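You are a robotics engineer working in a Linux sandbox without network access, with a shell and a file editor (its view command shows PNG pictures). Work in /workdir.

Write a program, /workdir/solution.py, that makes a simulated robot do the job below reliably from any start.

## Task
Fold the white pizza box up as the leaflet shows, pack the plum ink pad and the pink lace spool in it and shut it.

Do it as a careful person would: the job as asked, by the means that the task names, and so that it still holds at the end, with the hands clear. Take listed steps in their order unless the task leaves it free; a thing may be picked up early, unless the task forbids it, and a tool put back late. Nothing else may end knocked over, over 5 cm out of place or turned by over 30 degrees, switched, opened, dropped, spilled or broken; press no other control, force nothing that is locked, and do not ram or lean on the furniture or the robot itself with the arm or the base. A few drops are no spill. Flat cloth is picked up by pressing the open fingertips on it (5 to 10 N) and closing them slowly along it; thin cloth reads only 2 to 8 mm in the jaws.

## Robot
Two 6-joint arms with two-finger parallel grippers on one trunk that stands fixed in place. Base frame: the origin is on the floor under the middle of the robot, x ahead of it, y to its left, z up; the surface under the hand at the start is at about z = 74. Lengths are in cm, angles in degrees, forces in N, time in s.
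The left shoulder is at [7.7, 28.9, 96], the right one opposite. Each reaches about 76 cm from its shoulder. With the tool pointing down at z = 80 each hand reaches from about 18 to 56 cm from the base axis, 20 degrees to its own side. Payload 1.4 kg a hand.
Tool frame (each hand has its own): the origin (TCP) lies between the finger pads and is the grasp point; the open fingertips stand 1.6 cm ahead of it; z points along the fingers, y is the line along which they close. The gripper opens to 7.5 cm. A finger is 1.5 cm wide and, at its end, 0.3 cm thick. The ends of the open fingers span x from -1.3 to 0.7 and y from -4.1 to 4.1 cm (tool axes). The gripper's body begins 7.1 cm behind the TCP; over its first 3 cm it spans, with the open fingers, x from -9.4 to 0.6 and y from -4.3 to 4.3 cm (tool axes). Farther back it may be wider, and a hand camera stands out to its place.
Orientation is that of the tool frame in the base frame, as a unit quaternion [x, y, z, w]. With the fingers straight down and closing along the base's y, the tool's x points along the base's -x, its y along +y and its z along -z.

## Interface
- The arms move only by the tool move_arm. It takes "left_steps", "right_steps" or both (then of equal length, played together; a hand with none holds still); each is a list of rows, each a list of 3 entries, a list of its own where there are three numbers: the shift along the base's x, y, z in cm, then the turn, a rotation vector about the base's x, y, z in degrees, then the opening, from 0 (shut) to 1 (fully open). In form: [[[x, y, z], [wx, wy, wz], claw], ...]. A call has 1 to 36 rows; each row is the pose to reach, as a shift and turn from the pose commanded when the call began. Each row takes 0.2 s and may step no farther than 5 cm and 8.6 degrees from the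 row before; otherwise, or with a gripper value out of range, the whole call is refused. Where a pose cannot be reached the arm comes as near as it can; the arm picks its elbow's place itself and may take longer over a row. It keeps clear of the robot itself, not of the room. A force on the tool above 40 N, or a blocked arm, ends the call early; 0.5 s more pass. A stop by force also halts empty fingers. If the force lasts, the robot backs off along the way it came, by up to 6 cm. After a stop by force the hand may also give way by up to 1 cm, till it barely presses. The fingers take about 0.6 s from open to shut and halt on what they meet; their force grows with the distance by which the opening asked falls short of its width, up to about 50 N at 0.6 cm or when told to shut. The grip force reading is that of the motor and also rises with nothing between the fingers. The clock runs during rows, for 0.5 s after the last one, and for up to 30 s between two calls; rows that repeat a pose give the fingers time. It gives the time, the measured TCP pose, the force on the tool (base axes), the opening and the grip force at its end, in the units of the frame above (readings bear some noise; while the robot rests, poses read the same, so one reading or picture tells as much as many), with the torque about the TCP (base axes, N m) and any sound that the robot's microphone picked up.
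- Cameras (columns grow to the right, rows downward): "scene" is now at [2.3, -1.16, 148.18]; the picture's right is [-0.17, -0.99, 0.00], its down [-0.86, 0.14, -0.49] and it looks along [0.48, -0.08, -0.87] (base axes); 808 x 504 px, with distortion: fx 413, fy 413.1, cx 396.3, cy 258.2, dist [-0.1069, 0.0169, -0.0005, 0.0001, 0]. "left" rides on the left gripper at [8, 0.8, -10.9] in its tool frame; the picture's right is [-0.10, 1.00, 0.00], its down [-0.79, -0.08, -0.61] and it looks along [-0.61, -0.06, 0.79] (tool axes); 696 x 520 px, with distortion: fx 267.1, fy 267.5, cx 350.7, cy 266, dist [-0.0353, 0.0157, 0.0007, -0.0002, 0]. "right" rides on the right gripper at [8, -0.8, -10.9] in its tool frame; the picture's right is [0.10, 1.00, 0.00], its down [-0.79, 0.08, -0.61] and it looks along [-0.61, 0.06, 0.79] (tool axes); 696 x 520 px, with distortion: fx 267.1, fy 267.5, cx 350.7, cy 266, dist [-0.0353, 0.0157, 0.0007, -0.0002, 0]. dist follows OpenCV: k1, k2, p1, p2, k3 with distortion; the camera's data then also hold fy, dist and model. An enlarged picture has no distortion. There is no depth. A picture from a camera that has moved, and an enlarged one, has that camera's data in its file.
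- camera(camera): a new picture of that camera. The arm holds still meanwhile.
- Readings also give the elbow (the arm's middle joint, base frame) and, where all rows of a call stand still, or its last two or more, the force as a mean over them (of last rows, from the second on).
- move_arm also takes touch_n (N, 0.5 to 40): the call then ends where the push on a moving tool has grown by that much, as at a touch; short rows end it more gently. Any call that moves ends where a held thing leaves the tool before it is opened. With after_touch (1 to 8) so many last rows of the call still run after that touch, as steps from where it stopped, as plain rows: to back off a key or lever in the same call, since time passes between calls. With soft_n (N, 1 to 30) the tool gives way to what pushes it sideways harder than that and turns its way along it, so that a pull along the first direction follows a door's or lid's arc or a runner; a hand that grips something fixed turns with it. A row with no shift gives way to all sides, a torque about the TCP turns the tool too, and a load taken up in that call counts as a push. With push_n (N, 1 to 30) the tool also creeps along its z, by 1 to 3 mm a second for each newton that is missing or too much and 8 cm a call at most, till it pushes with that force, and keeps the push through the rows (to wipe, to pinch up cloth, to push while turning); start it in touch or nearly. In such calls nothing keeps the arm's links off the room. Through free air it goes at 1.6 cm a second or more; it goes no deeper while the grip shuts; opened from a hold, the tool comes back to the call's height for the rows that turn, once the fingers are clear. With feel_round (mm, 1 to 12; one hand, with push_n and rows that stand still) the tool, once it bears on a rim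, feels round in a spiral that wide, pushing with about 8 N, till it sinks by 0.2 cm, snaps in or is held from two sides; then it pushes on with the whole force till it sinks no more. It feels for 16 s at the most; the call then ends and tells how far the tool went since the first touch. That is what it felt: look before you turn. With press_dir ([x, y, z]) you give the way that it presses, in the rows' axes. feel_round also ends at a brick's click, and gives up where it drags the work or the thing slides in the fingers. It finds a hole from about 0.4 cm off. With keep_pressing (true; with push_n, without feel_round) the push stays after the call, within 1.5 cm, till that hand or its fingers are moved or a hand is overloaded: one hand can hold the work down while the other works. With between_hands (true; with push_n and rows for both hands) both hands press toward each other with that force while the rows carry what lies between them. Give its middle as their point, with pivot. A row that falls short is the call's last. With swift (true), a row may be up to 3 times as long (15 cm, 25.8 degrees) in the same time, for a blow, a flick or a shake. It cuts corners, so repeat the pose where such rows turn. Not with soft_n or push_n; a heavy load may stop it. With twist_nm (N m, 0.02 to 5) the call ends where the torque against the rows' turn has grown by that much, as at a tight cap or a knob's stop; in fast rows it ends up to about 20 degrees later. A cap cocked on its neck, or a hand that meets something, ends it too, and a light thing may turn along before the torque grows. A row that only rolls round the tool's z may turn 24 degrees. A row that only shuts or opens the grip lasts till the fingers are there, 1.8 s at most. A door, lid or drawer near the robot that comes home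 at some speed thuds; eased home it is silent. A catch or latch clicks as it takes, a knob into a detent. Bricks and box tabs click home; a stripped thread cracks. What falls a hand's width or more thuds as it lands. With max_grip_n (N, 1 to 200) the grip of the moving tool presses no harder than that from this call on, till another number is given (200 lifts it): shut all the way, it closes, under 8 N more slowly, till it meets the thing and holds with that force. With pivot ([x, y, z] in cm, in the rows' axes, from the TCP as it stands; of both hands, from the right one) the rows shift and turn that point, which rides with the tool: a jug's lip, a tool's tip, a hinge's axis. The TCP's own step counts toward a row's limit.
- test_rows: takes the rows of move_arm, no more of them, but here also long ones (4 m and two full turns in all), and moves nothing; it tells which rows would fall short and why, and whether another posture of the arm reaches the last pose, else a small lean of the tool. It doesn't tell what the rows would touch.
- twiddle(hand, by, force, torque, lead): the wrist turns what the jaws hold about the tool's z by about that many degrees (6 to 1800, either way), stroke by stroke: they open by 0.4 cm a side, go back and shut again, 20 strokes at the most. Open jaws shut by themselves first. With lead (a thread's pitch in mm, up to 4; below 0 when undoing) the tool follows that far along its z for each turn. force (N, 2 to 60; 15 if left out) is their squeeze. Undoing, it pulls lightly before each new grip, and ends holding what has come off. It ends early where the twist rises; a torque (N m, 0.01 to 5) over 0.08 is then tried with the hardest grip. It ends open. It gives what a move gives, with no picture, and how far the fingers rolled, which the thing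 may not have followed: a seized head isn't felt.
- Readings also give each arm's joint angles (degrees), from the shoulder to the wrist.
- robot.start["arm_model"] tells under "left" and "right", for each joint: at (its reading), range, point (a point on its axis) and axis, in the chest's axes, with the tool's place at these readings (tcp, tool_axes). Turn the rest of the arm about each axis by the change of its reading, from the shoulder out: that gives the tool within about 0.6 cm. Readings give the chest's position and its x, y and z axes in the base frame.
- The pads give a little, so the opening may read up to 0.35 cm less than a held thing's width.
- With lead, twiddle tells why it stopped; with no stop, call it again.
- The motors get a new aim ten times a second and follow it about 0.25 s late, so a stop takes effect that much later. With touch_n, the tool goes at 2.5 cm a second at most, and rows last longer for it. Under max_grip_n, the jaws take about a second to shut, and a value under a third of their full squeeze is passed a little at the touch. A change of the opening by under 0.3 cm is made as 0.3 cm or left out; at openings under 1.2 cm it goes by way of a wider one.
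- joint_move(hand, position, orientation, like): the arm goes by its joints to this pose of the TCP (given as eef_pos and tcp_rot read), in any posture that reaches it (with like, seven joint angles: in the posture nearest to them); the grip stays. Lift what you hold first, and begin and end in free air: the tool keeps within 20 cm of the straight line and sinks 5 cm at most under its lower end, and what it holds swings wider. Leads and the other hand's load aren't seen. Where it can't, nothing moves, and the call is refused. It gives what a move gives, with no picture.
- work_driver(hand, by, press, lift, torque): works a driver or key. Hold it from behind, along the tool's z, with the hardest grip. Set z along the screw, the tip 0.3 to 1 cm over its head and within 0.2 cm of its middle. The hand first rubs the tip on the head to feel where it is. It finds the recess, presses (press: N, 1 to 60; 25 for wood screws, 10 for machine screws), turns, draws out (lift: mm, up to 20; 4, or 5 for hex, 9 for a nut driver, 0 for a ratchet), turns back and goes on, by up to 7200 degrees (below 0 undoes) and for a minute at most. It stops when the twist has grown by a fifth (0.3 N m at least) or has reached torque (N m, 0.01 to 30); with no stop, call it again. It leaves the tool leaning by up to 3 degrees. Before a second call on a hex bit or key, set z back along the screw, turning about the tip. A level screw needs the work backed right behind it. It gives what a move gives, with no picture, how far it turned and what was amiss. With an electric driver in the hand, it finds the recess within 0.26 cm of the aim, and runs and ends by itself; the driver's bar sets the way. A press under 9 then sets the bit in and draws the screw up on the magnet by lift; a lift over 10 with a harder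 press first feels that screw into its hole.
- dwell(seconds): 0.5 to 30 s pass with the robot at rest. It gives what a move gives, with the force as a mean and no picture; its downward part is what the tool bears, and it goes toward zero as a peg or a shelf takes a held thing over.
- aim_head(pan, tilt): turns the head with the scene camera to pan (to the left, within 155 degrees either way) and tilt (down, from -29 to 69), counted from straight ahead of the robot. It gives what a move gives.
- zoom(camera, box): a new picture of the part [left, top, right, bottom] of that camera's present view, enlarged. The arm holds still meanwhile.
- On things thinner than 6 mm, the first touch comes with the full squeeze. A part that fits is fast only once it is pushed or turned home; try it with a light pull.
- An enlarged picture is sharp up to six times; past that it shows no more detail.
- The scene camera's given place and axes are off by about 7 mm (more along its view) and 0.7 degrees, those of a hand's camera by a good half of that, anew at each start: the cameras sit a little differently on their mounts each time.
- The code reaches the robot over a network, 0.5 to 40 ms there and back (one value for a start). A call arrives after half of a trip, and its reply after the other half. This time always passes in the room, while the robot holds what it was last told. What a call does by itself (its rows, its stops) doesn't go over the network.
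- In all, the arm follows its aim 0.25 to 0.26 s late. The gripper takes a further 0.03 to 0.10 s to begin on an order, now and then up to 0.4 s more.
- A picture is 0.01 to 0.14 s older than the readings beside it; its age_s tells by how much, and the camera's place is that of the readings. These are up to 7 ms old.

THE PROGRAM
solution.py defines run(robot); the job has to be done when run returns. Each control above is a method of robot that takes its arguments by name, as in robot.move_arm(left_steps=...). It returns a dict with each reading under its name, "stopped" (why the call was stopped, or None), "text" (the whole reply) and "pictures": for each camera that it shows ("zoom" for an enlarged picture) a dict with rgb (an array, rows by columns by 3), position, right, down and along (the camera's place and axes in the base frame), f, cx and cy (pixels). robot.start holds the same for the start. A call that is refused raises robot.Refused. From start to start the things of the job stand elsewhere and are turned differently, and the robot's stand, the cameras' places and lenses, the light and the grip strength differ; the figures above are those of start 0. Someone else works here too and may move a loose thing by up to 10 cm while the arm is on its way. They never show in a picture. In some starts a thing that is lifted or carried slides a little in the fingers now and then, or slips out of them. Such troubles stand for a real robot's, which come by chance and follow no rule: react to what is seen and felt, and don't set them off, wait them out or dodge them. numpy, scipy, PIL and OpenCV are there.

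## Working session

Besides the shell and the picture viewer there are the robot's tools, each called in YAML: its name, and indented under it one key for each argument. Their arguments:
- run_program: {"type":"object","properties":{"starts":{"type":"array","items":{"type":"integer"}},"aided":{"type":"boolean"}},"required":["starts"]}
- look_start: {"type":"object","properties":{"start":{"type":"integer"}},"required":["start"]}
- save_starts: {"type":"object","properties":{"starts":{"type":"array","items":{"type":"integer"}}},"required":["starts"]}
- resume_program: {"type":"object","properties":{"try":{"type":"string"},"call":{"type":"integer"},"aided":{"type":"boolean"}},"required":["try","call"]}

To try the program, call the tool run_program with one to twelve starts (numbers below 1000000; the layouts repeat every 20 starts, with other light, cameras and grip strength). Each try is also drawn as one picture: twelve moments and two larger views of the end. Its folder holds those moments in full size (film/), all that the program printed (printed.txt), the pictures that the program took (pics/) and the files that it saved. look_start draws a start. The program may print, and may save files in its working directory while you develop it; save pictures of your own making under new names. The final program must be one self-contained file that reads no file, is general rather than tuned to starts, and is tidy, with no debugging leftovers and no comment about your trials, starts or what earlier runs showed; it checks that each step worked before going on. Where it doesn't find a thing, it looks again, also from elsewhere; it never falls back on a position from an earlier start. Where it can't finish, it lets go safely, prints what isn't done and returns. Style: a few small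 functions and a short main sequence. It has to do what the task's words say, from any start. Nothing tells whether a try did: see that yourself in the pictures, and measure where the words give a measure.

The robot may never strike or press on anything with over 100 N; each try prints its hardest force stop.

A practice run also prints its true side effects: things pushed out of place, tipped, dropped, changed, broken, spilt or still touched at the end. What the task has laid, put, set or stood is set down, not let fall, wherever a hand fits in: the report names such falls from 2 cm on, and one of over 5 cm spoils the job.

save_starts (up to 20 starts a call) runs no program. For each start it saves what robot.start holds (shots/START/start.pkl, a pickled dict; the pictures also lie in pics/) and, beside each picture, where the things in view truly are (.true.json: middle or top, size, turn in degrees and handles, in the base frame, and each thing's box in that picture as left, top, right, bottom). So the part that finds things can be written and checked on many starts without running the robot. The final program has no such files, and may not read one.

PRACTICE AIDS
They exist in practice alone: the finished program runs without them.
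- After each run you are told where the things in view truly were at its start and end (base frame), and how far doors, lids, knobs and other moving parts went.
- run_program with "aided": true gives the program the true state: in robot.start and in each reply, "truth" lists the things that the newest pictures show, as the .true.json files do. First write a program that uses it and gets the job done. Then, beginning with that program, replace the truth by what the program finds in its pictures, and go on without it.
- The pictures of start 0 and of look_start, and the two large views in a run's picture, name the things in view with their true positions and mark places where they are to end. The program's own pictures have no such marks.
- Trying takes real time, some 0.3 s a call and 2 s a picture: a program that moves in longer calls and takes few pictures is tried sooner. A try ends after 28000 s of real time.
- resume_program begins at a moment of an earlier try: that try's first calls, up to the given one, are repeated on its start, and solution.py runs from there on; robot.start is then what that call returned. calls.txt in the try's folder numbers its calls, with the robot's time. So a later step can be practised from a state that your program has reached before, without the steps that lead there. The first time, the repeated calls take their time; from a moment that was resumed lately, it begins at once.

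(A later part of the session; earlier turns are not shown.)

```bash
cd /workdir && cat src/e_folding.py
```

```text
# ---------------------------------------------------------------- the tray

def hold_down(cell, hand, u, v, lean, force, tilt=0, azimuth=90):
    """Pins the blank to the table with the shut fingers."""
    R, depth, cell.holder = attitude(azimuth * SIGN[hand], lean, tilt), 0.1, hand
    cell.go(hand, cell.swing(hand, cell.way((u, v, 9), R)))
    cell.make_sure()
    cell.go(hand, [cell.way((u, v, w), R) for w in (1.2, 0.6, CARD - depth, CARD - depth)])
    for _ in range(4):
        cell.go(hand, [cell.way((u, v, CARD - depth), R, force=force)], cm=0.4)
        lack = cell.feel(hand, TIP)[1][2] - force[2]
        if abs(lack) < 2.5:
            break
        depth += np.clip(lack / 30, -0.25, 0.25)
    return [cell.way((u, v, w), R) for w in (0.2, 1.0)], [cell.way((u, v, 9), R)]


def let_go(cell, hand, hold):
    cell.go(hand, hold[0], cm=0.5)
    cell.go(hand, hold[1])
    cell.park(hand)
    cell.holder = "left"


def stop_holding(cell, hand, hold):
    cell.park(OTHER[hand])
    let_go(cell, hand, hold)


def lift_edge(cell, hand, hinge, outward, edge, azimuth, lean, pushes, top):
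    """Presses a finger's pad against a cut edge, which lies so far out from a crease and so high, and swings it up."""
    R, finger = facing(azimuth, lean, 5, outward)
    length, flat = math.hypot(*edge), edge[1] < 1

    def at(angle, out=0.1, up=0.0, push=0.0, down=0.0):
        c, n = cs(angle + math.degrees(math.atan2(edge[1], edge[0])))
        along, across = c * outward + n * UP, c * UP - n * outward
        bending = np.interp(angle, (0, 13, 40), (0, 29, 41)) / length if push else 0
        point = hinge + (length + out) * along + (up - edge[1] + 0.5 * (not flat)) * UP
        return cell.way(point, R, 6, finger, bending * across - push * along - flat * down * UP)

    cell.go(hand, cell.swing(hand, at(0, 0.9, 8)) + [at(0, 0.9, 1)])
    if flat:
        cell.touch(hand, at(0, 0.9))
    cell.go(hand, [at(0, 0.9, 0.5), at(0, 0.8, 0.2), at(0, 0.7, down=4)], cm=0.6)
    cell.go(hand, [at(0, push=newton, down=4) for newton in np.linspace(1, pushes[0], 7)], cm=1)
    cell.go(hand, [at(top * share, push=np.interp(share, (0, 1), pushes)) for share in np.linspace(0, 1, 19) ** 1.3], cm=2)
    cell.wait(3)
    cell.go(hand, [at(top, 0, push=pushes[1] / 2), at(top, 0), at(top - 15, 0.5), at(top - 25, 2.5, 1), at(top - 25, 2.5, 7)], cm=2)


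def side_hand(s):
    return "left" if s > 0 else "right"


def crease_side(cell, s, attempt):
    """Pins a side and swings the rest of the blank up by its opposite edge, which leaves the side raised a little."""
    hand, (c, n) = side_hand(-s), cs(max(cell.angles[SIDE[-s]], 0))
    hold = hold_down(cell, side_hand(s), 9.7 * s, -4, 36, (-3 * s, 0, -14), tilt=10)
    lift_edge(cell, hand, (8.65 * s, -4, 0), -s * X, (17.3 + 4.8 * c, 4.8 * n), 90 * SIGN[hand], 38, (9.5 + attempt, 8.5 + attempt), 44 + 2 * s)
    stop_holding(cell, side_hand(s), hold)
    cell.look(SIDE[-s], **{SIDE[s]: 16})


def raise_side(cell, s, attempt):
    """Pushes a creased side over, well beyond upright, so that it springs back to upright."""
    hand, start, top = side_hand(s), cell.angles[SIDE[s]], 153.5 + 2 * attempt

    def at(out, w, opening, push=0.0, tilt=0.0):
        R, finger = facing(90 * SIGN[hand], 38, tilt, s * X)
        return cell.way((s * (8.9 + out), 0.3 * SIGN[hand], w), R, opening, -finger, (-s * push, 0, 0))

    def under_edge(angle, out=0.0, up=0.0, push=0.0):
        c, n = cs(angle)
        below = min(4.8 * cs(start)[1] - 0.15, 1.6)
        return at(4.8 * c + 0.14 * n + 0.3 * below + out, 4.8 * n - below + up, np.interp(angle, (30, 85), (0, OPEN)), push)

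    def on_face(angle):
        c, n = cs(angle - 2)
        return at(3.9 * c, 0.14 + 3.9 * n, OPEN, tilt=np.interp(angle, (95, 140), (0, 8)))

    hold = hold_down(cell, OTHER[hand], -1.6 * s, 0, 38, (6 * s, 0, -19), tilt=10)
    cell.go(hand, cell.swing(hand, under_edge(start, 1, 7)) + [under_edge(start, 1, 2.5)])
    if start < 22:    # a first stroke, to get the fingertip well below the edge for the second
        cell.go(hand, [under_edge(start, 1), under_edge(start, push=3), *(under_edge(angle, push=9.5) for angle in np.linspace(start + 4, 58, 8))], cm=1)
        cell.wait(2)
        cell.go(hand, [under_edge(50, push=3), under_edge(35), under_edge(25, 1)], cm=1)
        start = 26
    cell.go(hand, [under_edge(start, 1), *(under_edge(angle, push=min(1 + (angle - start) / 6, 5)) for angle in np.linspace(start, 90, 9))], cm=1)
    for _ in range(22):    # the arm is too soft to follow the arc blindly
        tip, force = cell.feel(hand, on_face(90).tip)
        u, _, w = (tip - cell.box[0]) @ cell.box[1]
        angle = math.degrees(math.atan2(w - 0.14, s * u - 8.9)) + 2
        if angle > top - 1.5 or np.linalg.norm(force) > 21:
            break
        force = cell.box[1] @ (force @ cell.box[1] * [1, 0, 1])
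        cell.go(hand, [on_face(min(angle + np.interp(angle, (125, 140), (12, 5)), top))._replace(force=force)], cm=0.6)
    cell.wait(8)
    cell.go(hand, [on_face(angle) for angle in np.linspace(top - 12, 90, 5)] + [under_edge(84, 0.8, 0.7), under_edge(84, 0.8, 6)], cm=1.5)
    stop_holding(cell, OTHER[hand], hold)
    cell.look(**{SIDE[s]: 92, ear_name(s, "left"): -30, ear_name(s, "right"): -30})


def ear_name(s, hand):
    return f"{SIDE[s]} {'front' if hand == 'left' else 'back'} ear"


def fold_ear(cell, s, hand, attempt):
    """Grips an ear from above and twists it in."""
    t, wall, now = SIGN[hand], cell.angles[SIDE[s]], cell.angles[ear_name(s, hand)]
    start, top = max(now, 0 if s > 0 else 22), 153 + attempt

    def at(angle, opening=0.0, up=0.0, loose=0.0):
        along, across = (np.array([-s * n, t * c, 0]) for c, n in (cs(angle), cs(angle + 90)))
        azimuth = math.degrees(math.atan2(along[1], along[0]))
        R, out = (attitude(azimuth, 20), 5.1 - 0.5 * loose) if s > 0 else (attitude(azimuth + 180), 3.6 - 1.3 * loose)
        side = cell.box[0] + cell.box[1] @ (8.65 * s, 7.58 * t, 0), cell.box[1] @ turn(-s * (1.5 + loose * (wall - 91.5)) * Y)
        return way_in(side, (2.4 + up) * UP + out * along + loose * 3 * cs(now - start)[1] * across, R, opening)

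    hold = hold_down(cell, OTHER[hand], 0, -16.5 * t, 30, (0, 0, -8))
    cell.go(hand, cell.swing(hand, at(start, 7, 6, 1)) + [at(start, 7, 0, 1)])
    cell.go(hand, [at(start, 7 * share, 0, share) for share in (0.8, 0.6, 0.4, 0.2, 0, 0, 0, 0)], max_grip_n=20)
    cell.go(hand, [at(angle) for angle in np.linspace(start, top, 19)], deg=8)
    cell.wait(6)
    cell.go(hand, [at(angle) for angle in np.linspace(top, 93, 8)] + [at(93, 2.5)] * 4 + [at(93, 2.5, 6)], deg=8)
    stop_holding(cell, OTHER[hand], hold)
    cell.look(SIDE[s], **{ear_name(s, hand): 91})


def before_front(cell, v, w, opening, tilt, side, force=(0, 0), u=-1, lean=17):
    """The left hand across the front wall, with its outer (1) or inner (-1) fingertip at v, w."""
    R, outer = facing(180, lean, tilt, Y)
    return cell.way((u, v, w), R, opening, side * outer, (0, *force))


def outside_front(front, r):
    """The point (v, w) on the front wall's outside that lies r from its foot."""
    c, n = cs(front)
    return 7.9 + r * c + CARD / 2 * n, CARD / 2 + r * n - CARD / 2 * c


def lift_front(cell, attempt):
    hold = hold_down(cell, "right", 0, -4.5, 38, (0, 4, -16))
    lift_edge(cell, "left", (0, 13.2, 0), Y, (4.75, 0), 180, 25, (13.5 + attempt, 8 + attempt), 39 + 2 * attempt)
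    stop_holding(cell, "right", hold)
    cell.look(inner=16)


def raise_front(cell, attempt):
    """Slides a finger under the lifted edge and on under the front wall, and stands that up."""
    def at(v, w, tilt=62, force=(0, 0)):
        return before_front(cell, v, w, 6, tilt, 1, force, lean=12)

    def rising(front, share=1.0):
        r, moment = np.interp(front, (8, 35), (6.0, 4.1)), np.interp(front, (0, 13, 40, 90), (0, 25, 35, 40))
        force = share * moment / r * np.array(cs(front + 90 + np.interp(front, (25, 45), (25, 5))))
        return at(*outside_front(front, r), np.interp(front, (25, 80), (62, 45)), force)

    hold = hold_down(cell, "right", -0.5, -1, 36, (0, 5, -17), -24, 140)
    cell.go("left", cell.swing("left", at(21, 8)) + [at(21, 1.7)])
    cell.go("left", [at(21, 0.1, force=(0, -1 - attempt)), at(17, 0.1, force=(-1, -1 - attempt)), at(14.1, 0.1, force=(-2, 0))], cm=1)
    cell.go("left", [rising(front) for front in np.linspace(5, 92, 18)], cm=1)
    cell.wait(7)
    cell.go("left", [rising(80, 0.4), rising(60, 0), rising(40, 0), at(17, 6, 55), at(21, 11, 45)], cm=1.2)
    stop_holding(cell, "right", hold)
    cell.look("inner", front=48)


def roll_front(cell, attempt):
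    """One finger backs the front wall, the other sweeps the inner wall over and down, and the palm presses its tabs home."""
    def at(v, w, opening, tilt, force=(0, 0), u=-4.5, part=HEEL):
        R, outer = facing(180, np.interp(tilt, (10, 50), (-25, -5)), tilt, Y)
        return cell.way((u, v, w), R, opening, outer, (0, *force), part)

    def press(inward, *stops):
        cell.go("left", [at(8.04, w, opening, 0, (-inward, -down), 6.3, PALM) for w, opening, down in stops for _ in range(4)], cm=0.6)

    sweep = ((3.3, 4.7, 62, (-10, -4)), (3.3, 4.5, 45, (-8, -7)), (3.3, 4.1, 30, (-7, -8)), (3.3, 3.7, 15, (-7, -8)),
             (3.2, 3.4, 0, (-7, -8)), (2.7, 3.3, 0, (-7, -8)), (2.2, 3.0, 0, (-7, -8)))
    hold = hold_down(cell, "right", -1.5, -3.5, 36, (0, 4, -15), -24, 140)
    cell.go("left", cell.swing("left", at(22, 8, 4, 56)) + [at(20, 2.2, 4, 62)], max_grip_n=200)
    cell.go("left", [at(15.5, 2.2, 4, 62, (-1, 0)), at(12, 2.9, 4.4, 62, (-4, 0)), at(9.5, 3.3, 4.7, 62, (-6, -1)), at(8.04, *sweep[0])], cm=0.8)
    cell.go("left", [at(8.04, *stop) for stop in sweep[1:] for _ in range(2)], cm=0.8, deg=5)
    cell.expect("left", at(8.04, *sweep[-1]), 1.4)
    press(6, (5.3, 3, 12), (5.15, 2.6, 19), (5.3, 2.6, 5))
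    press(1, (5.3, 2.6, 4))
    let_go(cell, "right", hold)
    for narrowest, hardest in ((0.85, 21), (0.85, 25), (0.7, 27), (0.95, 27), (0.8, 27)):
        press(1, (5.4, 2.2, 1), (5.5, 1.6, 0), (5.5, narrowest, 0), (5.5, narrowest, 0))
        press(1, (5.3, narrowest, 9), (5.15, narrowest, 16), (5.05, narrowest, hardest), (5.05, narrowest, hardest), (5.1, 1.8, hardest))
        if cell.clicks:
            press(1, (5.05, 1.8, 27), (5.05, 1.8, 27), (5.3, 1.8, 6))
            break
    cell.go("left", [at(8.4, *stop) for stop in ((2.1, 2, 0), (2.2, 3.5, 3), (2.4, 5, 6), (2.8, 6, 10), (4.5, 6, 20), (7, 6, 25), (12, 6, 25))], cm=1.5)
    cell.park("left")
    cell.angles.update(top=85, inner=95, far=90, near=90)
    cell.look(front=90)


def drag(cell, place):
    """Slides the blank over the table under two fingertips, which trail behind the wrists."""
    start = place_of(cell.box)
    u = np.clip(39 - (start[0] + place[0]) / 2, -3.5, 3.5)
    spots = {"left": (u, 5.5), "right": (u, -15.5)}

    def spot(hand, place):
        return np.array([*place[:2], 0]) + turn(place[2] * UP) @ (*spots[hand], 0)

    def at(hand, share, w, pull=0.0, push=0.0):
        shift = spot(hand, place) - spot(hand, start)
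        ahead = shift / max(np.linalg.norm(shift), 1.0)
        R = turn(13 * np.cross(UP, ahead)) @ attitude(115 * SIGN[hand], 16)
        return way_in(WORLD, spot(hand, start + share * (place - start)) + w * UP, R, force=pull * ahead - push * UP)

    shortest, longest = sorted(np.linalg.norm(spot(hand, place) - spot(hand, start)) for hand in HANDS)
    if shortest < 0.4 * longest:    # it does not turn about a fingertip that stands still, so this is only the first half of a detour
        place = (start + place) / 2 + [0, 4 if start[1] < 5 else -4, 0]
    cell.move({hand: cell.swing(hand, at(hand, 0, 9)) for hand in HANDS})
    cell.make_sure()
    cell.move({hand: [at(hand, 0, 1)] for hand in HANDS})
    for hand in HANDS:
        cell.touch(hand, at(hand, 0, CARD))
    cell.move({hand: [at(hand, share, CARD, 6.5, 9) for share in (*np.linspace(0, 1, 11), 1)] + [at(hand, 1, CARD, 0, 4)]
               for hand in HANDS}, cm=1.2)
    cell.move({hand: [at(hand, 1, w) for w in (1, 9)] for hand in HANDS})
    cell.park(*HANDS)
    cell.box = box_at(*place)
    cell.look()


# ---------------------------------------------------------------- the lid

def on_front(cell, opening=0.0, up=0.0, box=None):
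    depth = 1.3 if len(cell.items) == 2 else 2.4    # clear of what is packed
    return way_in(box or cell.box, (-1, 7.56, depth + up), attitude(180, 10), opening)


def pinch_front(cell):
    """The left hand takes the tray by its front wall."""
    if not cell.pinching:
        cell.go("left", cell.swing("left", on_front(cell, 4, 8)))
        cell.make_sure()
        cell.go("left", [on_front(cell, 4)] + [on_front(cell)] * 5, max_grip_n=200)
        cell.pinching = True
    cell.go("left", [on_front(cell)])


def release_front(cell):
    if cell.pinching:
        cell.go("left", [on_front(cell, 3)] * 3 + [on_front(cell, 3, 8)])
        cell.pinching = False
        cell.park("left")
        cell.look()


def carry(cell, place):
    pinch_front(cell)
    cell.go("left", [on_front(cell, box=box_at(*stop)) for stop in np.linspace(place_of(cell.box), place, 6)[1:]], cm=1.5, deg=4)
    cell.box = box_at(*place)
    cell.look("back", "lid")


def behind(cell, v, w, tilt, opening=0.0, force=(0, 0), side=1):
    """The right hand lying flat behind the box, with its lower fingertip at v, w."""
    R, lower = facing(180, 12, tilt, -Y)
    return cell.way((0, v, w), R, opening, side * lower, (0, *force))


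def outside_lid(back, lid, r, out):
    """The point (v, w) that lies r along the lid and out beyond its middle layer, and the lid's normal."""
    (cb, nb), (c, n) = cs(back), cs(back + lid)
    return np.array([-7.9 - 4.8 * cb - r * c - out * n, 0.14 + 4.8 * nb + r * n - out * c]), np.array([n, c])


def raise_back(cell, attempt):
    """Tips the tray forward to get the right hand under the lid, and pushes the back wall upright."""
    def tipped(angle):
        R, edge = turn(-angle * X), np.array([0, 8.04, 0])
        return on_front(cell, box=(cell.box[0] + cell.box[1] @ (edge - R @ edge), cell.box[1] @ R))

    def on_lid(back, lid, r, tilt=72, out=0.0, push=0.0, slide=0.0):
        point, normal = outside_lid(back, lid, r, 0.3 + out)
        return behind(cell, *point, tilt, force=push * normal + slide * normal[::-1] * [-1, 1])

    pinch_front(cell)
    cell.go("left", [tipped(angle) for angle in (5, 10, 15)], deg=3)
    cell.go("right", cell.swing("right", behind(cell, -38, 14, 65)) + [behind(cell, -36, 6.5, 72), behind(cell, -27.5, 6.5, 72)])
    cell.move({"left": [tipped(angle) for angle in (12, 8, 4, 0)], "right": [on_lid(12, 12, 16), on_lid(15, 15, 16)]}, cm=1.5, deg=3)
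    cell.go("right", [on_lid(25, 20, 16, push=1.5), on_lid(35, 25, 16, push=1.5)], cm=2)
    cell.go("right", [on_lid(back, 25, r, push=30 / (r + 4.5), slide=-1) for back, r in ((45, 10), (50, 7), (55, 4))], cm=2)
    cell.go("right", [on_lid(back, 25, 3.5, 65, push=4.5) for back in (64, 73, 82, 91)], cm=1)
    cell.wait(7)
    cell.go("right", [on_lid(back, 20, 3.5, 70) for back in (80, 65, 50)]
            + [on_lid(45, 20, 3.5, 70, 3), behind(cell, -32, 9, 65), cell.way((0, -34, 20), attitude(200, 20))], cm=2)
    cell.park("right")
    cell.look(back=43, lid=3)


def astride(cell, panel, angles, point, heading, flip, opening):
    """Fingers on both faces of a panel; the point and the fingers' heading are those on the flat blank."""
    R, t = folded({**cell.angles, **angles})[panel]
    along = np.array([*cs(heading), 0])
    return cell.way(R @ (*point, 0) + t, R @ np.column_stack([np.cross(flip * UP, along), flip * UP, along]), opening)


def fold_wing(cell, s, attempt):
    """Grips a wing from the lid's end and twists it in."""
    wing, back, lid = SIDE[s] + " wing", cell.angles["back"], cell.angles["lid"]
    start, top, r, heading = max(15, cell.angles[wing]), 152, 2.8, 90 + 15 * s
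    rest = 0.66 * (top - 14)

    def at(angle, opening=0.0, out=0.0, loose=0.0, share=1.0):
        now = {"lid": lid + share * (60 - back - lid), wing: angle}
        way = astride(cell, wing, now, (s * (8.2 + r), -24.2) - out * np.array(cs(heading)), heading, s, opening)
        slack = r * (cs(angle)[1] - cs(cell.angles[wing])[1])
        return way._replace(p=way.p - loose * slack * cell.box[1] @ folded(cell.angles)["lid"][0][:, 2])

    pinch_front(cell)
    cell.go("right", cell.swing("right", at(start, 7, 7, 1, 0)) + [at(start, 7, 0, 1, 0)])
    cell.go("right", [at(start, 7 * share, 0, share, 0) for share in (1, 0.75, 0.5, 0.25, 0, 0, 0)], max_grip_n=200)
    cell.go("right", [at(start + share * (top - start), share=share) for share in np.linspace(0, 1, 20)], deg=8)
    cell.wait(7)
    cell.go("right", [at(angle) for angle in np.linspace(top, rest, 9)] + [at(rest, 2.5)] * 4 + [at(rest, 2.5, 5.5)], deg=8)
    cell.park("right")
    cell.look("back", "lid", **{wing: 90})


def fold_flap(cell, attempt):
    """Bends the flap just so far that it stays springy: it holds the lid shut by pressing on the front wall."""
    start, top = np.array([cell.angles[name] for name in ("back", "lid", "flap")]), 105 + 5 * attempt
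    bent, rest = np.array([40, 0, top]), np.array([start[0], 5, 0.66 * (top - 14)])

    def at(angles, opening=0.0, out=0.0):
        return astride(cell, "flap", dict(zip(("back", "lid", "flap"), angles)), (1, -29.1 - out), 58, 1, opening)

    pinch_front(cell)
    cell.go("right", cell.swing("right", at(start, 6, 4.5)) + [at(start, 6)] + [at(start)] * 5, max_grip_n=200)
    cell.go("right", [at(angles) for angles in np.linspace(start, bent, 19)], cm=2)
    cell.wait(7)
    cell.go("right", [at(angles) for angles in np.linspace(bent, rest, 9)] + [at(rest, 4)] * 4 + [at(rest, 4, 9)], cm=2)
    cell.park("right")
    cell.look("back", "lid", flap=60)


def shut(cell, attempt):
    """The right hand swings back wall and lid over; the left backs the tray, then tucks the flap in."""
    def backing(push=0.0, v=8.04, w=4.3, opening=1.0):
        return before_front(cell, v, w, opening, 65, 1, (-push, 0), 0, 12)

    def swinging(lid, push, down, back=90, out=0.0):
        """The upper fingertip on the lid and, where it can reach it, the lower one on the back wall."""
        (cb, nb), (c, n) = cs(back), cs(lid)
        tilt = math.degrees(math.acos(-(0.14 - 0.14 * c + 1.14 * n) / OPEN)) - lid + 90 - back
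        lower = np.array([-7.9 - 3.66 * cb - 0.14 * nb, 0.14 + 3.66 * nb - 0.14 * cb])
        hinge, normal = outside_lid(back, lid, 0, 0.3)
        behind_wall = (lower + OPEN * np.array(cs(72)) - hinge) @ normal / normal[0] if tilt > 72 else 0
        return behind(cell, lower[0] - behind_wall - out, lower[1], min(tilt, 72), OPEN, (push, -down))

    def tucking(lid, flap, out=0.0, push=0.0):
        R, t = folded({"back": 90, "lid": lid, "flap": flap})["flap"]
        _, v, w = R @ (0, -29.8, -0.2) + t
        return backing(push, v + out, w, 0)

    release_front(cell)
    back, lid, flap = min(cell.angles["back"], 80), np.clip(cell.angles["lid"], 2, 55), min(cell.angles["flap"], 65)
    cell.go("left", cell.swing("left", before_front(cell, 12, 9, 1, 40, 1, u=0, lean=12)))
    cell.make_sure()
    cell.go("right", cell.swing("right", behind(cell, -34, 12, 60, OPEN)))
    cell.move({"left": [backing(v=10, w=3.5), backing(v=8.2)],
               "right": [behind(cell, -32, 5, 72, OPEN), behind(cell, -25, 2.8, 72, OPEN), swinging(lid, 0, 0, back, 1)]}, cm=2)
    shares = np.linspace(0, 1, 7)
    cell.move({"left": [backing(2.5 * share) for share in shares],
               "right": [swinging(max(lid, 13 * share), 2.5 * share, 1.2 * share, back + share * (90 - back)) for share in shares]})
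    cell.go("right", [swinging(angle, 3, 2.5) for angle in np.arange(65, max(lid, 16), -5)[::-1]], cm=0.5, deg=4)
    cell.move({"left": [backing(2), backing(), backing(v=9, opening=0), backing(v=11, w=6, opening=0), tucking(65, flap, 3.5), tucking(65, flap, 1)],
               "right": [swinging(65, 2, 3), swinging(65, 0, 3)]}, cm=1.2)
    cell.move({"left": [tucking(65, flap + (107 - flap) * share, push=5 * share) for share in shares],
               "right": [swinging(65, 5 * share, 2) for share in shares]})
    lids = (68, 71, 74, 76, 78, 79, 79)
    cell.move({"left": [tucking(angle, 107, push=5) for angle in lids], "right": [swinging(angle + (angle - 65) / 7, 5, 5) for angle in lids]})
    cell.move({"left": [backing(2, 6.9, 5.6, 0), backing(0, 7.6, 5.8, 0), backing(0, 10, 6.5, 0), before_front(cell, 14, 12, 1, 40, 1)],
               "right": [swinging(81, 1, 5), swinging(81, -1, 6), swinging(81, 0, 6)]}, cm=1.5)
    cell.go("right", [swinging(angle, 1, down) for angle, down in ((83, 7), (86, 8), (89, 10), (92, 12), (92, 14))], cm=0.5, deg=4)
    cell.wait(8)
    cell.go("right", [behind(cell, -8.2, 3.8, 8, OPEN, (0, -8)), behind(cell, -8.5, 4.2, 8, OPEN), behind(cell, -9.3, 5, 8, OPEN),
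                      behind(cell, -22, 16, 30, OPEN)], cm=1)
    cell.park(*HANDS)
    cell.wait(5)
    cell.angles["flap"] = 88
    cell.look(back=88, lid=92)
```

```bash
cd /workdir && cat src/f_packing.py src/g_main.py
```

```text
# ---------------------------------------------------------------- the items

SPOTS = {PAD.name: (2.6, 2.1), SPOOL.name: (-2.6, -3.8)}
LANE = ((-16.5, -32.0), (-16.0, -8.0))     # the way past the lid
GRIP_HEIGHT = 0.4


def is_packed(cell, item, place):
    """Whether the item lies in the tray, clear of where the wings and the flap come down."""
    u, v, _ = ((item.rim @ turn(place[2] * UP).T + [*place[:2], TABLE] - cell.box[0]) @ cell.box[1]).T
    return abs(u).max() < 7.8 and v.min() > -8.2 and v.max() < 6.8


def hand_view(cell, hand):
    cam = Camera(cell.call("camera", camera=hand)["pictures"][hand])
    return cell.model[hand].camera(cam, cell.read(hand))


def views(cell, item):
    """Pictures of the item's side of the table, then of the rest of it, then from the hands."""
    s = SIGN[item.hand]
    for sides in ((12 * s, 52 * s), (-22, 22), (-12 * s, -52 * s)):
        yield cell.picture(np.array([(x, y, TABLE) for x in (22, 62) for y in sides]))
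    for hand, way in (("left", cell.way((0, 4, 15), attitude(90, 10), OPEN)),
                      (item.hand, way_in(WORLD, (36, 38 * s, 17), attitude(180, 10), OPEN))):
        cell.go(hand, cell.swing(hand, way) + [way])
        view = hand_view(cell, hand)
        cell.park(hand)
        yield view


def locate(cell, item):
    for view in views(cell, item):
        place = find_item(view, item)
        if place is not None:
            cell.items[item.name] = (item, place)
            return place
    raise Stopped(f"the {item.name} is not in sight")


def over_item(cell, item, place, w, opening):
    """The hand upright over an item's middle, its fingertips w above the table."""
    def margin(way):
        q = joints(item.hand, *cell.model[item.hand].order(way))
        return min(np.minimum(q - LIMITS[:, 0], LIMITS[:, 1] - q).min(), 12)

    turns = (0, 180) if item is PAD else (0, 30, 60)
    azimuths = [(place[2] + 90) % 180 - 90 + 90 * SIGN[item.hand] if item is PAD else 90 * SIGN[item.hand]]
    options = [attitude(azimuths[0] + SIGN[item.hand] * more, 0, tilt) for tilt in (0, 5, -5, 10, -10) for more in turns]
    R = max(options, key=lambda R: margin(way_in(WORLD, (*place[:2], 1), R)))
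    return way_in(WORLD, np.array([*place[:2], w]) + 0.9 * R[:, 0], R, opening)


def pick(cell, item):
    hand, place = item.hand, locate(cell, item)
    for _ in range(4):
        cell.go(hand, cell.swing(hand, over_item(cell, item, place, 8, OPEN)))
        cell.go(hand, [over_item(cell, item, place, 4.5, OPEN)] * 2)
        before, place = place, find_item(hand_view(cell, hand), item, place)
        if place is None:
            raise Stopped(f"the {item.name} is gone")
        if math.dist(place[:2], before[:2]) < 1.5:
            break
    cell.go(hand, [over_item(cell, item, place, w, OPEN) for w in (3, GRIP_HEIGHT, GRIP_HEIGHT)], cm=1)
    cell.go(hand, [over_item(cell, item, place, GRIP_HEIGHT, 0)] * 7, max_grip_n=14)
    check_grip(cell, item)
    del cell.items[item.name]
    return place


def check_grip(cell, item):
    if abs(cell.width(item.hand) - item.width) > 0.8:
        raise Stopped(f"the {item.name} is not in the fingers")


def low_route(cell, stops):
    """Points (x, y, height) along these stops, just high enough to clear the box and the other item."""
    points = np.vstack([np.linspace(a, b, int(math.dist(a, b) / 1.5) + 2) for a, b in zip(stops, stops[1:])])
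    tops = np.vstack([rim_of(cell.box, cell.angles), *([*place[:2], TABLE + item.height] for item, place in cell.items.values())])
    near = np.linalg.norm(points[:, None] - tops[:, :2], axis=2) < 6.5
    over_trunk = np.interp(points[:, 0], (26, 30), (4.8, 2))
    return np.column_stack([points, np.maximum(np.where(near, tops[:, 2] - TABLE, 0).max(1), over_trunk) + 1.3])


def bring(cell, item, start, stops, end, level):
    """Carries the item that is held from start by the stops to end, and sets it down there."""
    hand, first, last = item.hand, over_item(cell, item, start, GRIP_HEIGHT, 0), over_item(cell, item, end, GRIP_HEIGHT + level, 0)
    route = low_route(cell, [start[:2], *stops, end[:2]])
    turns = np.linspace(joints(hand, first.p, first.R)[5], joints(hand, last.p, last.R)[5], len(route))
    ways = []
    for (x, y, w), share, roll in zip(route, np.linspace(0, 1, len(route)), turns):
        q = joints(hand, first.p + (x - start[0], y - start[1], 0), first.R)
        R = links(hand, np.r_[q[:5], roll]).R if share < 1 else last.R
        ways.append(way_in(WORLD, np.array([x, y, w + GRIP_HEIGHT]) + 0.9 * R[:, 0], R))
    cell.go(hand, ways, cm=2)
    check_grip(cell, item)
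    cell.go(hand, [last._replace(p=last.p + 0.8 * UP)], cm=1.5)
    check_grip(cell, item)
    cell.go(hand, [last._replace(force=-3 * UP)] * 2, cm=0.4)
    loose = last._replace(opening=item.width + 1.3)
    clear = loose._replace(p=last.p + 7 * UP)
    cell.go(hand, [loose] * 4 + [clear, cell.raised(hand, clear)], cm=2)
    cell.park(hand)


def put_aside(cell, item):
    """Moves an item that lies where the blank is to be folded to a bare spot beside that."""
    start, s = pick(cell, item), SIGN[item.hand]
    x, y = GRID[..., 0], GRID[..., 1]
    merit = np.minimum(cell.bare, 6) - 0.03 * abs(x - start[0]) - abs(s * y - 35) / 4 - 9 * ((x > 52) | (x < cell.table_edge + 4) | (x < 28))
    end = np.array([*GRID[np.unravel_index(merit.argmax(), merit.shape)][:2], 0])
    bring(cell, item, start, [], end, 0)


def try_packing(cell):
    """The poses that packing passes through; the weight of the item keeps them over the table."""
    for item, _ in cell.items.values():
        stops = [(*stop, 6) for stop in LANE if item is SPOOL] + [(*SPOTS[item.name], 1)]
        cell.go(item.hand, [cell.way(stop, attitude(90 * SIGN[item.hand]), OPEN, force=-1.5 * UP) for stop in stops])
        cell.park(item.hand)


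def pack(cell, item):
    def on_table(u, v):
        return (cell.box[0] + cell.box[1] @ (u, v, 0))[:2]

    start = pick(cell, item)
    stops = [on_table(*stop) for stop in LANE] if ((start[:2] - cell.box[0][:2]) @ cell.box[1][:2, 1]) < -15 else []
    bring(cell, item, start, stops, np.array([*on_table(*SPOTS[item.name]), place_of(cell.box)[2]]), CARD)


# ---------------------------------------------------------------- the job

Step = namedtuple("Step", "what act limits clicks", defaults=[0])


def tray_steps():
    for s in (-1, 1):
        yield Step(f"crease the {SIDE[s]} side", partial(crease_side, s=s), {SIDE[s]: (7.5 + 1.5 * s, 125)})
    for s, side in SIDE.items():
        yield Step(f"stand the {side} side up", partial(raise_side, s=s), {side: (87, 105)})
    for hand in HANDS:
        for s in SIDE:
            yield Step(f"fold the {ear_name(s, hand)} in", partial(fold_ear, s=s, hand=hand), {ear_name(s, hand): (74, 110)})
    yield Step("lift the front", lift_front, {"front+inner": (8, 250)})
    yield Step("raise the front wall", raise_front, {"front": (25, 125), "front+front+inner": (76, 400)})
    yield Step("lock the inner wall", roll_front, {"front": (84, 96)}, clicks=1)


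def lid_steps():
    yield Step("raise the back wall", raise_back, {"back": (30, 100)})
    for s in (-1, 1):
        yield Step(f"fold the {SIDE[s]} wing in", partial(fold_wing, s=s), {SIDE[s] + " wing": (83, 110)})
    yield Step("fold the flap in", fold_flap, {"flap": (50, 100)})


def withdraw(cell):
    """Lets go of whatever the hands hold and takes them away, last the one that holds the box."""
    for hand in (OTHER[cell.holder], cell.holder):
        p, R = cell.model[hand].tool(joints(hand, *cell.read(hand)))
        here = Way(p + 0.2 * UP, R, cell.width(hand), TIP, np.zeros(3))
        loose = here._replace(opening=min(here.opening + 2, OPEN))
        back = loose._replace(p=p - 7 * R[:, 2] + UP)
        if math.dist(p, parked(hand).p) > 5:
            with suppress(Stopped):
                cell.go(hand, [here, loose, loose, loose, back, back._replace(p=np.r_[back.p[:2], max(back.p[2], TABLE + 14)])], cm=2)
        with suppress(Stopped):
            cell.park(hand)
    cell.holder, cell.pinching = "left", False


def is_done(cell, step):
    return cell.clicks >= step.clicks and all(low <= sum(cell.angles[name] for name in names.split("+")) <= high
                                              for names, (low, high) in step.limits.items())


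def make_room(cell, act, shift, berth=0.0):
    """Brings the box to where the arms have room for an act."""
    for _ in range(4):
        place = Rehearsal(cell, act, berth).best_place()
        if abs((place - place_of(cell.box)) * [1, 1, 0.4]).max() < 1:
            return
        shift(cell, place)


def achieve(cell, step, shift):
    """Does a step till it is seen to be done."""
    for attempt in range(4):
        if is_done(cell, step):
            return
        act = partial(step.act, attempt=attempt)
        try:
            make_room(cell, act, shift)
            act(cell)
        except Stopped:
            withdraw(cell)
            with suppress(Stopped):
                cell.look(*dict.fromkeys("+".join(step.limits).split("+")))
    if not is_done(cell, step):
        raise Unfinished(step.what)


def persist(cell, what, attempt):
    """Repeats an attempt till it says that it has worked."""
    for _ in range(5):
        try:
            if attempt():
                return
        except Stopped:
            withdraw(cell)
    raise Unfinished(what)


def clear_away(cell, item):
    if SIGN[item.hand] * locate(cell, item)[1] > item.keep_off:
        return True
    put_aside(cell, item)
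    return False


def stow(cell, item):
    if not cell.pinching:
        cell.look()
        if is_packed(cell, item, locate(cell, item)):
            del cell.items[item.name]
            return True
    make_room(cell, try_packing, carry, berth=8)
    release_front(cell)
    pack(cell, item)
    return False


def prepare(cell):
    persist(cell, "find the flat box", partial(survey, cell))
    for hand in HANDS:
        persist(cell, f"measure the {hand} arm", partial(calibrate, cell, hand))
    for item in (PAD, SPOOL):
        persist(cell, f"move the {item.name} out of the way", partial(clear_away, cell, item))


def do_job(cell):
    for step in tray_steps():
        achieve(cell, step, drag)
    for step in lid_steps():
        achieve(cell, step, carry)
    for item in (PAD, SPOOL):
        persist(cell, f"pack the {item.name}", partial(stow, cell, item))
    achieve(cell, Step("shut the lid", shut, {"back": (78, 100), "back+lid": (173, 195)}), carry)


def run(robot):
    cell = Cell(robot)
    try:
        prepare(cell)
        do_job(cell)
    except Unfinished as step:
        withdraw(cell)
        print(f"Not done: {step}, and what comes after it.")
```

```bash
cd /workdir && cat dev/b.py dev/debug.py dev/x2.py dev/x3.py dev/x5.py dev/tr.sh dev/load.py dev/room.py dev/sub.py
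```

```text
#!/usr/bin/env python3
"""b.py exp.py [rundir tag]: src + dev layer + experiment -> solution.py"""
import sys,glob,pickle,base64,zlib
src=''.join(open(f).read() for f in sorted(glob.glob('/workdir/src/*.py')))+open('/workdir/dev/debug.py').read()
state=None
if len(sys.argv)>2:
    blob=pickle.load(open(glob.glob(f'/workdir/runs/{sys.argv[2]}')[0]+'/marks.pkl','rb'))[sys.argv[3]]
    state=base64.b64encode(blob); print('resume call',pickle.loads(zlib.decompress(blob))['calls'],len(state))
src+=f'STATE={state!r}\n'+open('/workdir/dev/'+sys.argv[1]).read()
compile(src,'solution.py','exec'); open('/workdir/solution.py','w').write(src)


# ================================================================ DEV LAYER
import pickle, base64, zlib, time, signal
np.set_printoptions(precision=2, suppress=True, linewidth=200)
NAMES = {"left side": "far", "right side": "near", "left front ear": "far front ear", "right front ear": "near front ear", "left back ear": "far back ear", "right back ear": "near back ear", "front wall": "front", "wall top": "top", "inner wall": "inner", "back wall": "back", "lid": "lid", "lid flap": "flap", "left lid wing": "far wing", "right lid wing": "near wing"}
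SHORT = lambda n: n if " " not in n else "".join(w[0] for w in n.split())
class DBG: calls = 0; log = []; marks = {}; told = {}; verbose = 0; lines = []; looks = []
def say(*a, level=0):
    s = re.sub(r"\[ +", "[", re.sub(" +", " ", " ".join(map(str, a))))
    DBG.lines.append(s)
    if level <= DBG.verbose: print(s)
def truth(cell):
    t = cell.reply.get("truth") or []
    return {x["name"].replace("white pizza box ", ""): x for x in (t["things"] if isinstance(t, dict) else t)}
def true_place(cell):
    b = truth(cell).get("white pizza box")
    return None if not b or "centre" not in b else np.array([*b["centre"][:2], (b["yaw"] + 360) % 360 - 180, b["tilt"]])
def true_angles(cell):
    T = truth(cell); return {v: T[k]["now"] for k, v in NAMES.items() if k in T and "now" in T[k]}
_call = Cell.call
def call(self, control, **k):
    r = _call(self, control, **k); DBG.calls += 1
    A = true_angles(self); ch = {n: a for n, a in A.items() if abs(a - DBG.told.get(n, 0)) >= 1.5}; DBG.told.update(ch)
    import traceback
    where = "<".join(f.name for f in traceback.extract_stack()[::-1] if f.name not in ("call", "play", "move", "go", "<module>", "<lambda>", "run", "achieve", "_achieve", "look_", "do_job", "experiment", "persist", "prepare", "touch_", "bear_") and "solution" in f.filename)[:26]
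    DBG.log.append((DBG.calls, control, where, dict(self.aim), {a: b for a, b in r.items() if a not in ("pictures", "arm_model")}))
    heard = [l for l in r["text"].split("\n") if "heard" in l]
    if control == "move_arm":
        s = f"#{DBG.calls} {where}"
        for h in HANDS:
            if h + "_steps" in k and self.read(h)[0][2] < 90: s += f" {h[0].upper()}{self.box[1].T @ (self.model[h].tool(joints(h, *self.read(h)))[0] - self.box[0])}|{np.linalg.norm(r[h + '_wrist_force']):.0f} w{self.width(h):.1f}"
        say(s, true_place(self), *(f"{SHORT(n)}={a:.0f}" for n, a in ch.items()), *heard, level=2)
    if r["stopped"] or "out of reach" in r["text"]: say(f"#{DBG.calls} {where} STOP", (r["stopped"] or "")[:110], [l[:150] for l in r["text"].split("\n") if "out of reach" in l], level=1 if "left the tool" in (r["stopped"] or "") else 0)
    return r
Cell.call = call
_fit = fit_box
_play = Cell.play
def play(self, rows, options):
    left = _play(self, rows, options)
    if DBG.lines and re.match(r"#\d+ (raise_side|lift_edge|hold_down)", DBG.lines[-1]):
        h = next(iter(rows[0])); DBG.lines[-1] += re.sub(" +", " ", f" F{np.round(self.box[1].T @ self.feel(h, TIP)[1], 1)}")
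    return left
Cell.play = play
def fit_box(*a):
    out = _fit(*a); DBG.fit = out[2]; DBG.looks.append((DBG.calls, a[0].p, a[0].R, a[3:], out)); return out
_look = Cell.look
def look_(self, *free, **expected):
    try: return _look(self, *free, **expected)
    finally:
        A, tp = true_angles(self), true_place(self)
        say(f"#{DBG.calls} look", np.round(place_of(self.box), 1), "" if tp is None else np.round(place_of(self.box) - tp[:3], 1), f"fit {DBG.fit:.2f}", *(f"{SHORT(n)}={self.angles[n]:.0f}" + (f"/{A[n]:.0f}" if n in A else "") for n in (*free, *expected)), level=1)
Cell.look = look_
_touch = Cell.touch
def touch_(self, hand, way):
    z = self.model[hand].x[2]; _touch(self, hand, way); say(f"touch {hand} {self.model[hand].x[2] - z:.2f}", level=1)
Cell.touch = touch_
def mark(cell, tag):
    d = {k: v for k, v in cell.__dict__.items() if k not in ("robot", "reply", "model", "eye", "items")}
    d.update(x={h: (m.x, 0) for h, m in cell.model.items()}, eye={**cell.eye.__dict__, "image": None}, items={n: p for n, (_, p) in cell.items.items()}, calls=DBG.calls)
    DBG.marks[tag] = zlib.compress(pickle.dumps(d)); say("MARK", tag, DBG.calls, level=1)
def restore(cell, blob):
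    d = pickle.loads(zlib.decompress(blob))
    for h, (x, droop) in d.pop("x").items(): cell.model[h].x = x
    cell.eye = Camera.__new__(Camera); cell.eye.__dict__.update(d.pop("eye"), image=np.zeros((504, 808, 3), np.float32))
    cell.items = {n: (PAD if n == PAD.name else SPOOL, p) for n, p in d.pop("items").items()}
    DBG.calls = d.pop("calls"); cell.__dict__.update(d)
    return cell
def flush():
    pickle.dump(DBG.marks, open("marks.pkl", "wb")); pickle.dump((DBG.log, DBG.looks), open("log.pkl", "wb")); open("trace.txt", "w").write("\n".join(DBG.lines))
_Stopped_init = Stopped.__init__
def _stopped(self, *a): _Stopped_init(self, *a); say("Stopped:", str(a[0])[:60])
Stopped.__init__ = _stopped
_achieve = achieve
class Enough(Exception): pass
DBG.until = None
def achieve(cell, step, shift):
    if is_done(cell, step): return
    n = DBG.calls
    try: _achieve(cell, step, shift)
    finally:
        A = true_angles(cell)
        say(f"== {step.what} #{n}-{DBG.calls} at", np.round(place_of(cell.box)), *(f"{SHORT(k)}={cell.angles[k]:.0f}" + (f"/{A[k]:.0f}" if k in A else "") for k in "+".join(step.limits).split("+")))
    mark(cell, step.what)
    if DBG.until and DBG.until in step.what: raise Enough()
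_persist = persist
def persist(cell, what, attempt):
    n = DBG.calls; _persist(cell, what, attempt); say(f"== {what} #{n}-{DBG.calls}", level=0 if "pack" in what or DBG.calls - n > 40 else 1); mark(cell, what)
    if DBG.until and DBG.until in what: raise Enough()
def run(robot):
    import resource; resource.setrlimit(resource.RLIMIT_CPU, (1500, 1500))
    DBG.calls = 0; DBG.log = []; DBG.marks = {}; DBG.told = {}; DBG.lines = []; DBG.looks = []
    cell = Cell(robot); t = time.time()
    if STATE: restore(cell, base64.b64decode(STATE))
    try: experiment(cell)
    except (Unfinished, Stopped, Enough) as why: say("ENDED:", why)
    finally: say(f"calls {DBG.calls} real {time.time() - t:.0f}s"); flush()
def experiment(cell):
    DBG.verbose = 0
    do_job(cell)
def experiment(cell):
    DBG.verbose=-1
    try: prepare(cell); do_job(cell); print("ALL DONE", DBG.calls)
    except Unfinished as why: withdraw(cell); print("UNFINISHED", why, DBG.calls)
def experiment(cell):
    DBG.verbose = 0; DBG.until = "stand the near"
    do_job(cell)
#!/bin/bash
# tr.sh run lo hi [exclude]
awk -v lo=$2 -v hi=$3 '{n=substr($1,2)+0} $1~/^#/{keep=(n>=lo&&n<=hi)} keep' /workdir/runs/$1*/trace.txt | grep -v "${4:-touch\|hold_down\|park\|stop_hold\|MARK}" | sed 's/STOP stopped in row \([0-9]*\) (\([a-z]*\) hand): the held thing left.*/left-tool \1 \2/; s/roll_front/rf/; s/raise_front/Rf/; s/\. /  /g; s/  */ /g' | cut -c1-150
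"""exec this to get the final program's names (offline work)"""
import sys,pickle,json,glob,time
_src=''.join(open(f).read() for f in sorted(glob.glob('/workdir/src/*.py')))
open('/tmp/all.py','w').write(_src)
exec(compile(_src,'/tmp/all.py','exec'))
np.set_printoptions(precision=2,suppress=True,linewidth=200)
class Dummy:
    start=pickle.load(open('/workdir/shots/17/start.pkl','rb'))
def states():
    """(step, angles before) through the job"""
    c=Cell(Dummy()); c.distances=np.full(GRID.shape[:2],50.0); out=[]
    for st in [*tray_steps(),*lid_steps(),Step('shut',shut,{})]:
        out.append((st,dict(c.angles)))
        r=Rehearsal(c,partial(st.act,attempt=0)); c.angles=r.angles
        if 'lift the front' in st.what: c.angles['front']=3
    return out
import zlib
def pic(path):
    p=json.load(open(path[:-4]+'.json')); p['rgb']=cv2.imread(path)[...,::-1].copy(); return p
def cell_of(run,tag='ready'):
    d=pickle.loads(zlib.decompress(pickle.load(open(glob.glob(f'/workdir/runs/{run}')[0]+'/marks.pkl','rb'))[tag])); cell=Cell(Dummy())
    for h,(x,droop) in d.pop("x").items(): cell.model[h].x=x
    cell.eye=Camera.__new__(Camera); cell.eye.__dict__.update(d.pop("eye"),image=np.zeros((504,808,3),np.float32))
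    cell.items={n:(PAD if n==PAD.name else SPOOL,p) for n,p in d.pop("items").items()}; d.pop('calls'); cell.__dict__.update(d); return cell
def log_of(run): return pickle.load(open(glob.glob(f'/workdir/runs/{run}')[0]+'/log.pkl','rb'))
def sheet(ims,cols=3,w=530,out='/tmp/a.png'):
    ims=[cv2.imread(p) if isinstance(p,str) else np.ascontiguousarray(p[...,::-1]) for p in ims]
    ims=[cv2.resize(i,(w,int(w*i.shape[0]/i.shape[1])),interpolation=cv2.INTER_AREA) for i in ims]
    h=max(i.shape[0] for i in ims); S=np.zeros(((len(ims)+cols-1)//cols*h,cols*w,3),np.uint8)
    for k,i in enumerate(ims): S[k//cols*h:k//cols*h+i.shape[0],k%cols*w:(k%cols+1)*w]=i
    cv2.imwrite(out,S)
def look_data(run,n):
    """camera, evidence, cell args of the look that ended at call n"""
    log,looks=log_of(run); d=glob.glob(f'/workdir/runs/{run}')[0]
    k,p,R,args,out=[l for l in looks if l[0]==n][-1]
    i=[j for j,l in enumerate(looks) if l[0]==n][-1]
    zs=sorted(glob.glob(d+'/pics/*zoom.png'),key=lambda s:int(s.split('/')[-1].split('_')[0])); allz=[x[0] for x in log if x[1]=='zoom']
    cam=Camera(pic(zs[len(zs)-len(allz)+allz.index(n)])).at(p,R)
    r=[x[4] for x in log if x[0]==n][0]
    arms=[links(h,joints(h,np.array(r[h+'_eef_pos']),Rotation.from_quat(r[h+'_tcp_rot']).as_matrix())) for h in HANDS]
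    return cam,card_evidence(cam,hidden_by_robot(cam,arms)),args,out,r
def overlay(cam,ev,place,angles):
    im=np.clip(cam.image,0,255).astype(np.uint8); m=drawn(cam,box_at(*place),angles,np.zeros(ev.shape,np.uint8))&3
    e=np.dstack([(127+120*ev).astype(np.uint8)]*3); cv2.drawContours(e,cv2.findContours(m,cv2.RETR_LIST,cv2.CHAIN_APPROX_NONE)[0],-1,(255,0,0),1)
    return im,e
"""best places and margins of the steps in the hard rooms"""
__name__='x'
exec(open('/workdir/dev/load.py').read())
def rooms():
    c=cell_of('084_start26','move the pink lace spool out of the way'); c.items={}; yield 'far table',c,(44,14,5)
    c=cell_of('084_start23','move the pink lace spool out of the way'); c.items={}; c.table_edge=10.0
    o=((GRID[...,0]>49)).astype(np.uint8); c.obstacles=o; c.distances=CELL*(cv2.distanceTransform(1-o,cv2.DIST_L2,5)-cv2.distanceTransform(o,cv2.DIST_L2,5)); yield 'near leaflet',c,(33,2,0)
def show(pick='',only=''):
    S=states()
    for name,cell,start in rooms():
        if only not in name: continue
        print(name); p=np.array(start,float)
        for st,ang in S:
            if not re.search(pick,st.what): continue
            cell.angles=dict(ang); cell.box=box_at(*p)
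            r=Rehearsal(cell,partial(st.act,attempt=0)); p=r.best_place(); m=r.margins(p)
            print('  ',st.what[:26].ljust(27),p.round(0),' '.join(f'{k} {v:.1f}' for k,v in m.items() if v<2))
if len(sys.argv)>1: show(sys.argv[1])
def sub(f,*pairs):
    f='/workdir/'+f; s=open(f).read()
    for a,b in zip(pairs[::2],pairs[1::2]):
        assert s.count(a)==1,(f,a,s.count(a)); s=s.replace(a,b)
    open(f,'w').write(s)
def fn(f,name,text):
    """replace a top-level function or a method by name"""
    import re
    f='/workdir/'+f; s=open(f).read(); m=re.search(r'^( *)def '+name+r'\(',s,re.M); assert m,name
    e=re.search(r'\n\n+(?= {0,%d}\S)|\n*\Z'%len(m[1]),s[m.start():]); 
    open(f,'w').write(s[:m.start()]+text.strip('\n')+s[m.start()+e.start():])
```

```bash
cd /workdir && time python3 dev/room.py . && python3 dev/b.py x3.py && python3 -m pyflakes solution.py 2>/dev/null | head
```

```text
far table
   crease the near side        [44. 14.  5.] table 1.9 arms 1.2
   crease the far side         [44. 12. 16.] 
   stand the far side up       [ 39.   6. -16.] table 1.4 arms 0.0
   stand the near side up      [43.  1.  5.] arms -0.5
   fold the far front ear in   [43.  1.  5.] arms 1.6
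   fold the near front ear in  [43.  1.  5.] 
   fold the far back ear in    [43.  1.  5.] joints 2.0 arms 1.7
   fold the near back ear in   [43.  1.  5.] 
   lift the front              [43.  1.  5.] 
   raise the front wall        [43.  1.  5.] 
   lock the inner wall         [43.  1.  5.] 
   raise the back wall         [43.  3. -8.] 
   fold the near wing in       [ 49.  11. -10.] 
   fold the far wing in        [ 42.  11. -18.] 
   fold the flap in            [45. 13.  4.] arms 1.5
   shut                        [43. 12.  3.] 
near leaflet
   crease the near side        [32.  3.  9.] things 1.1 trunk 1.2
   crease the far side         [34.  3.  4.] things 1.4 trunk 1.4
   stand the far side up       [29.  3.  4.] 
   stand the near side up      [37. 16. -1.] things 0.5 trunk 0.8 arms 0.2
   fold the far front ear in   [31. 19. -9.] arms 1.7
   fold the near front ear in  [31. 19. -9.] 
   fold the far back ear in    [30. 12. 10.] arms 1.4
   fold the near back ear in   [30. 10. 10.] 
   lift the front              [34. 10. -5.] 
   raise the front wall        [34. 10. -5.] 
   lock the inner wall         [34. 10. -5.] trunk 1.8
   raise the back wall         [34. 10. -1.] 
   fold the near wing in       [35. 22.  9.] 
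   fold the far wing in        [ 32.  21. -10.] 
   fold the flap in            [34. 14.  7.] arms 1.9
   shut                        [34. 14.  7.] 
real	0m45.368s
user	0m45.174s
sys	0m0.103s
```

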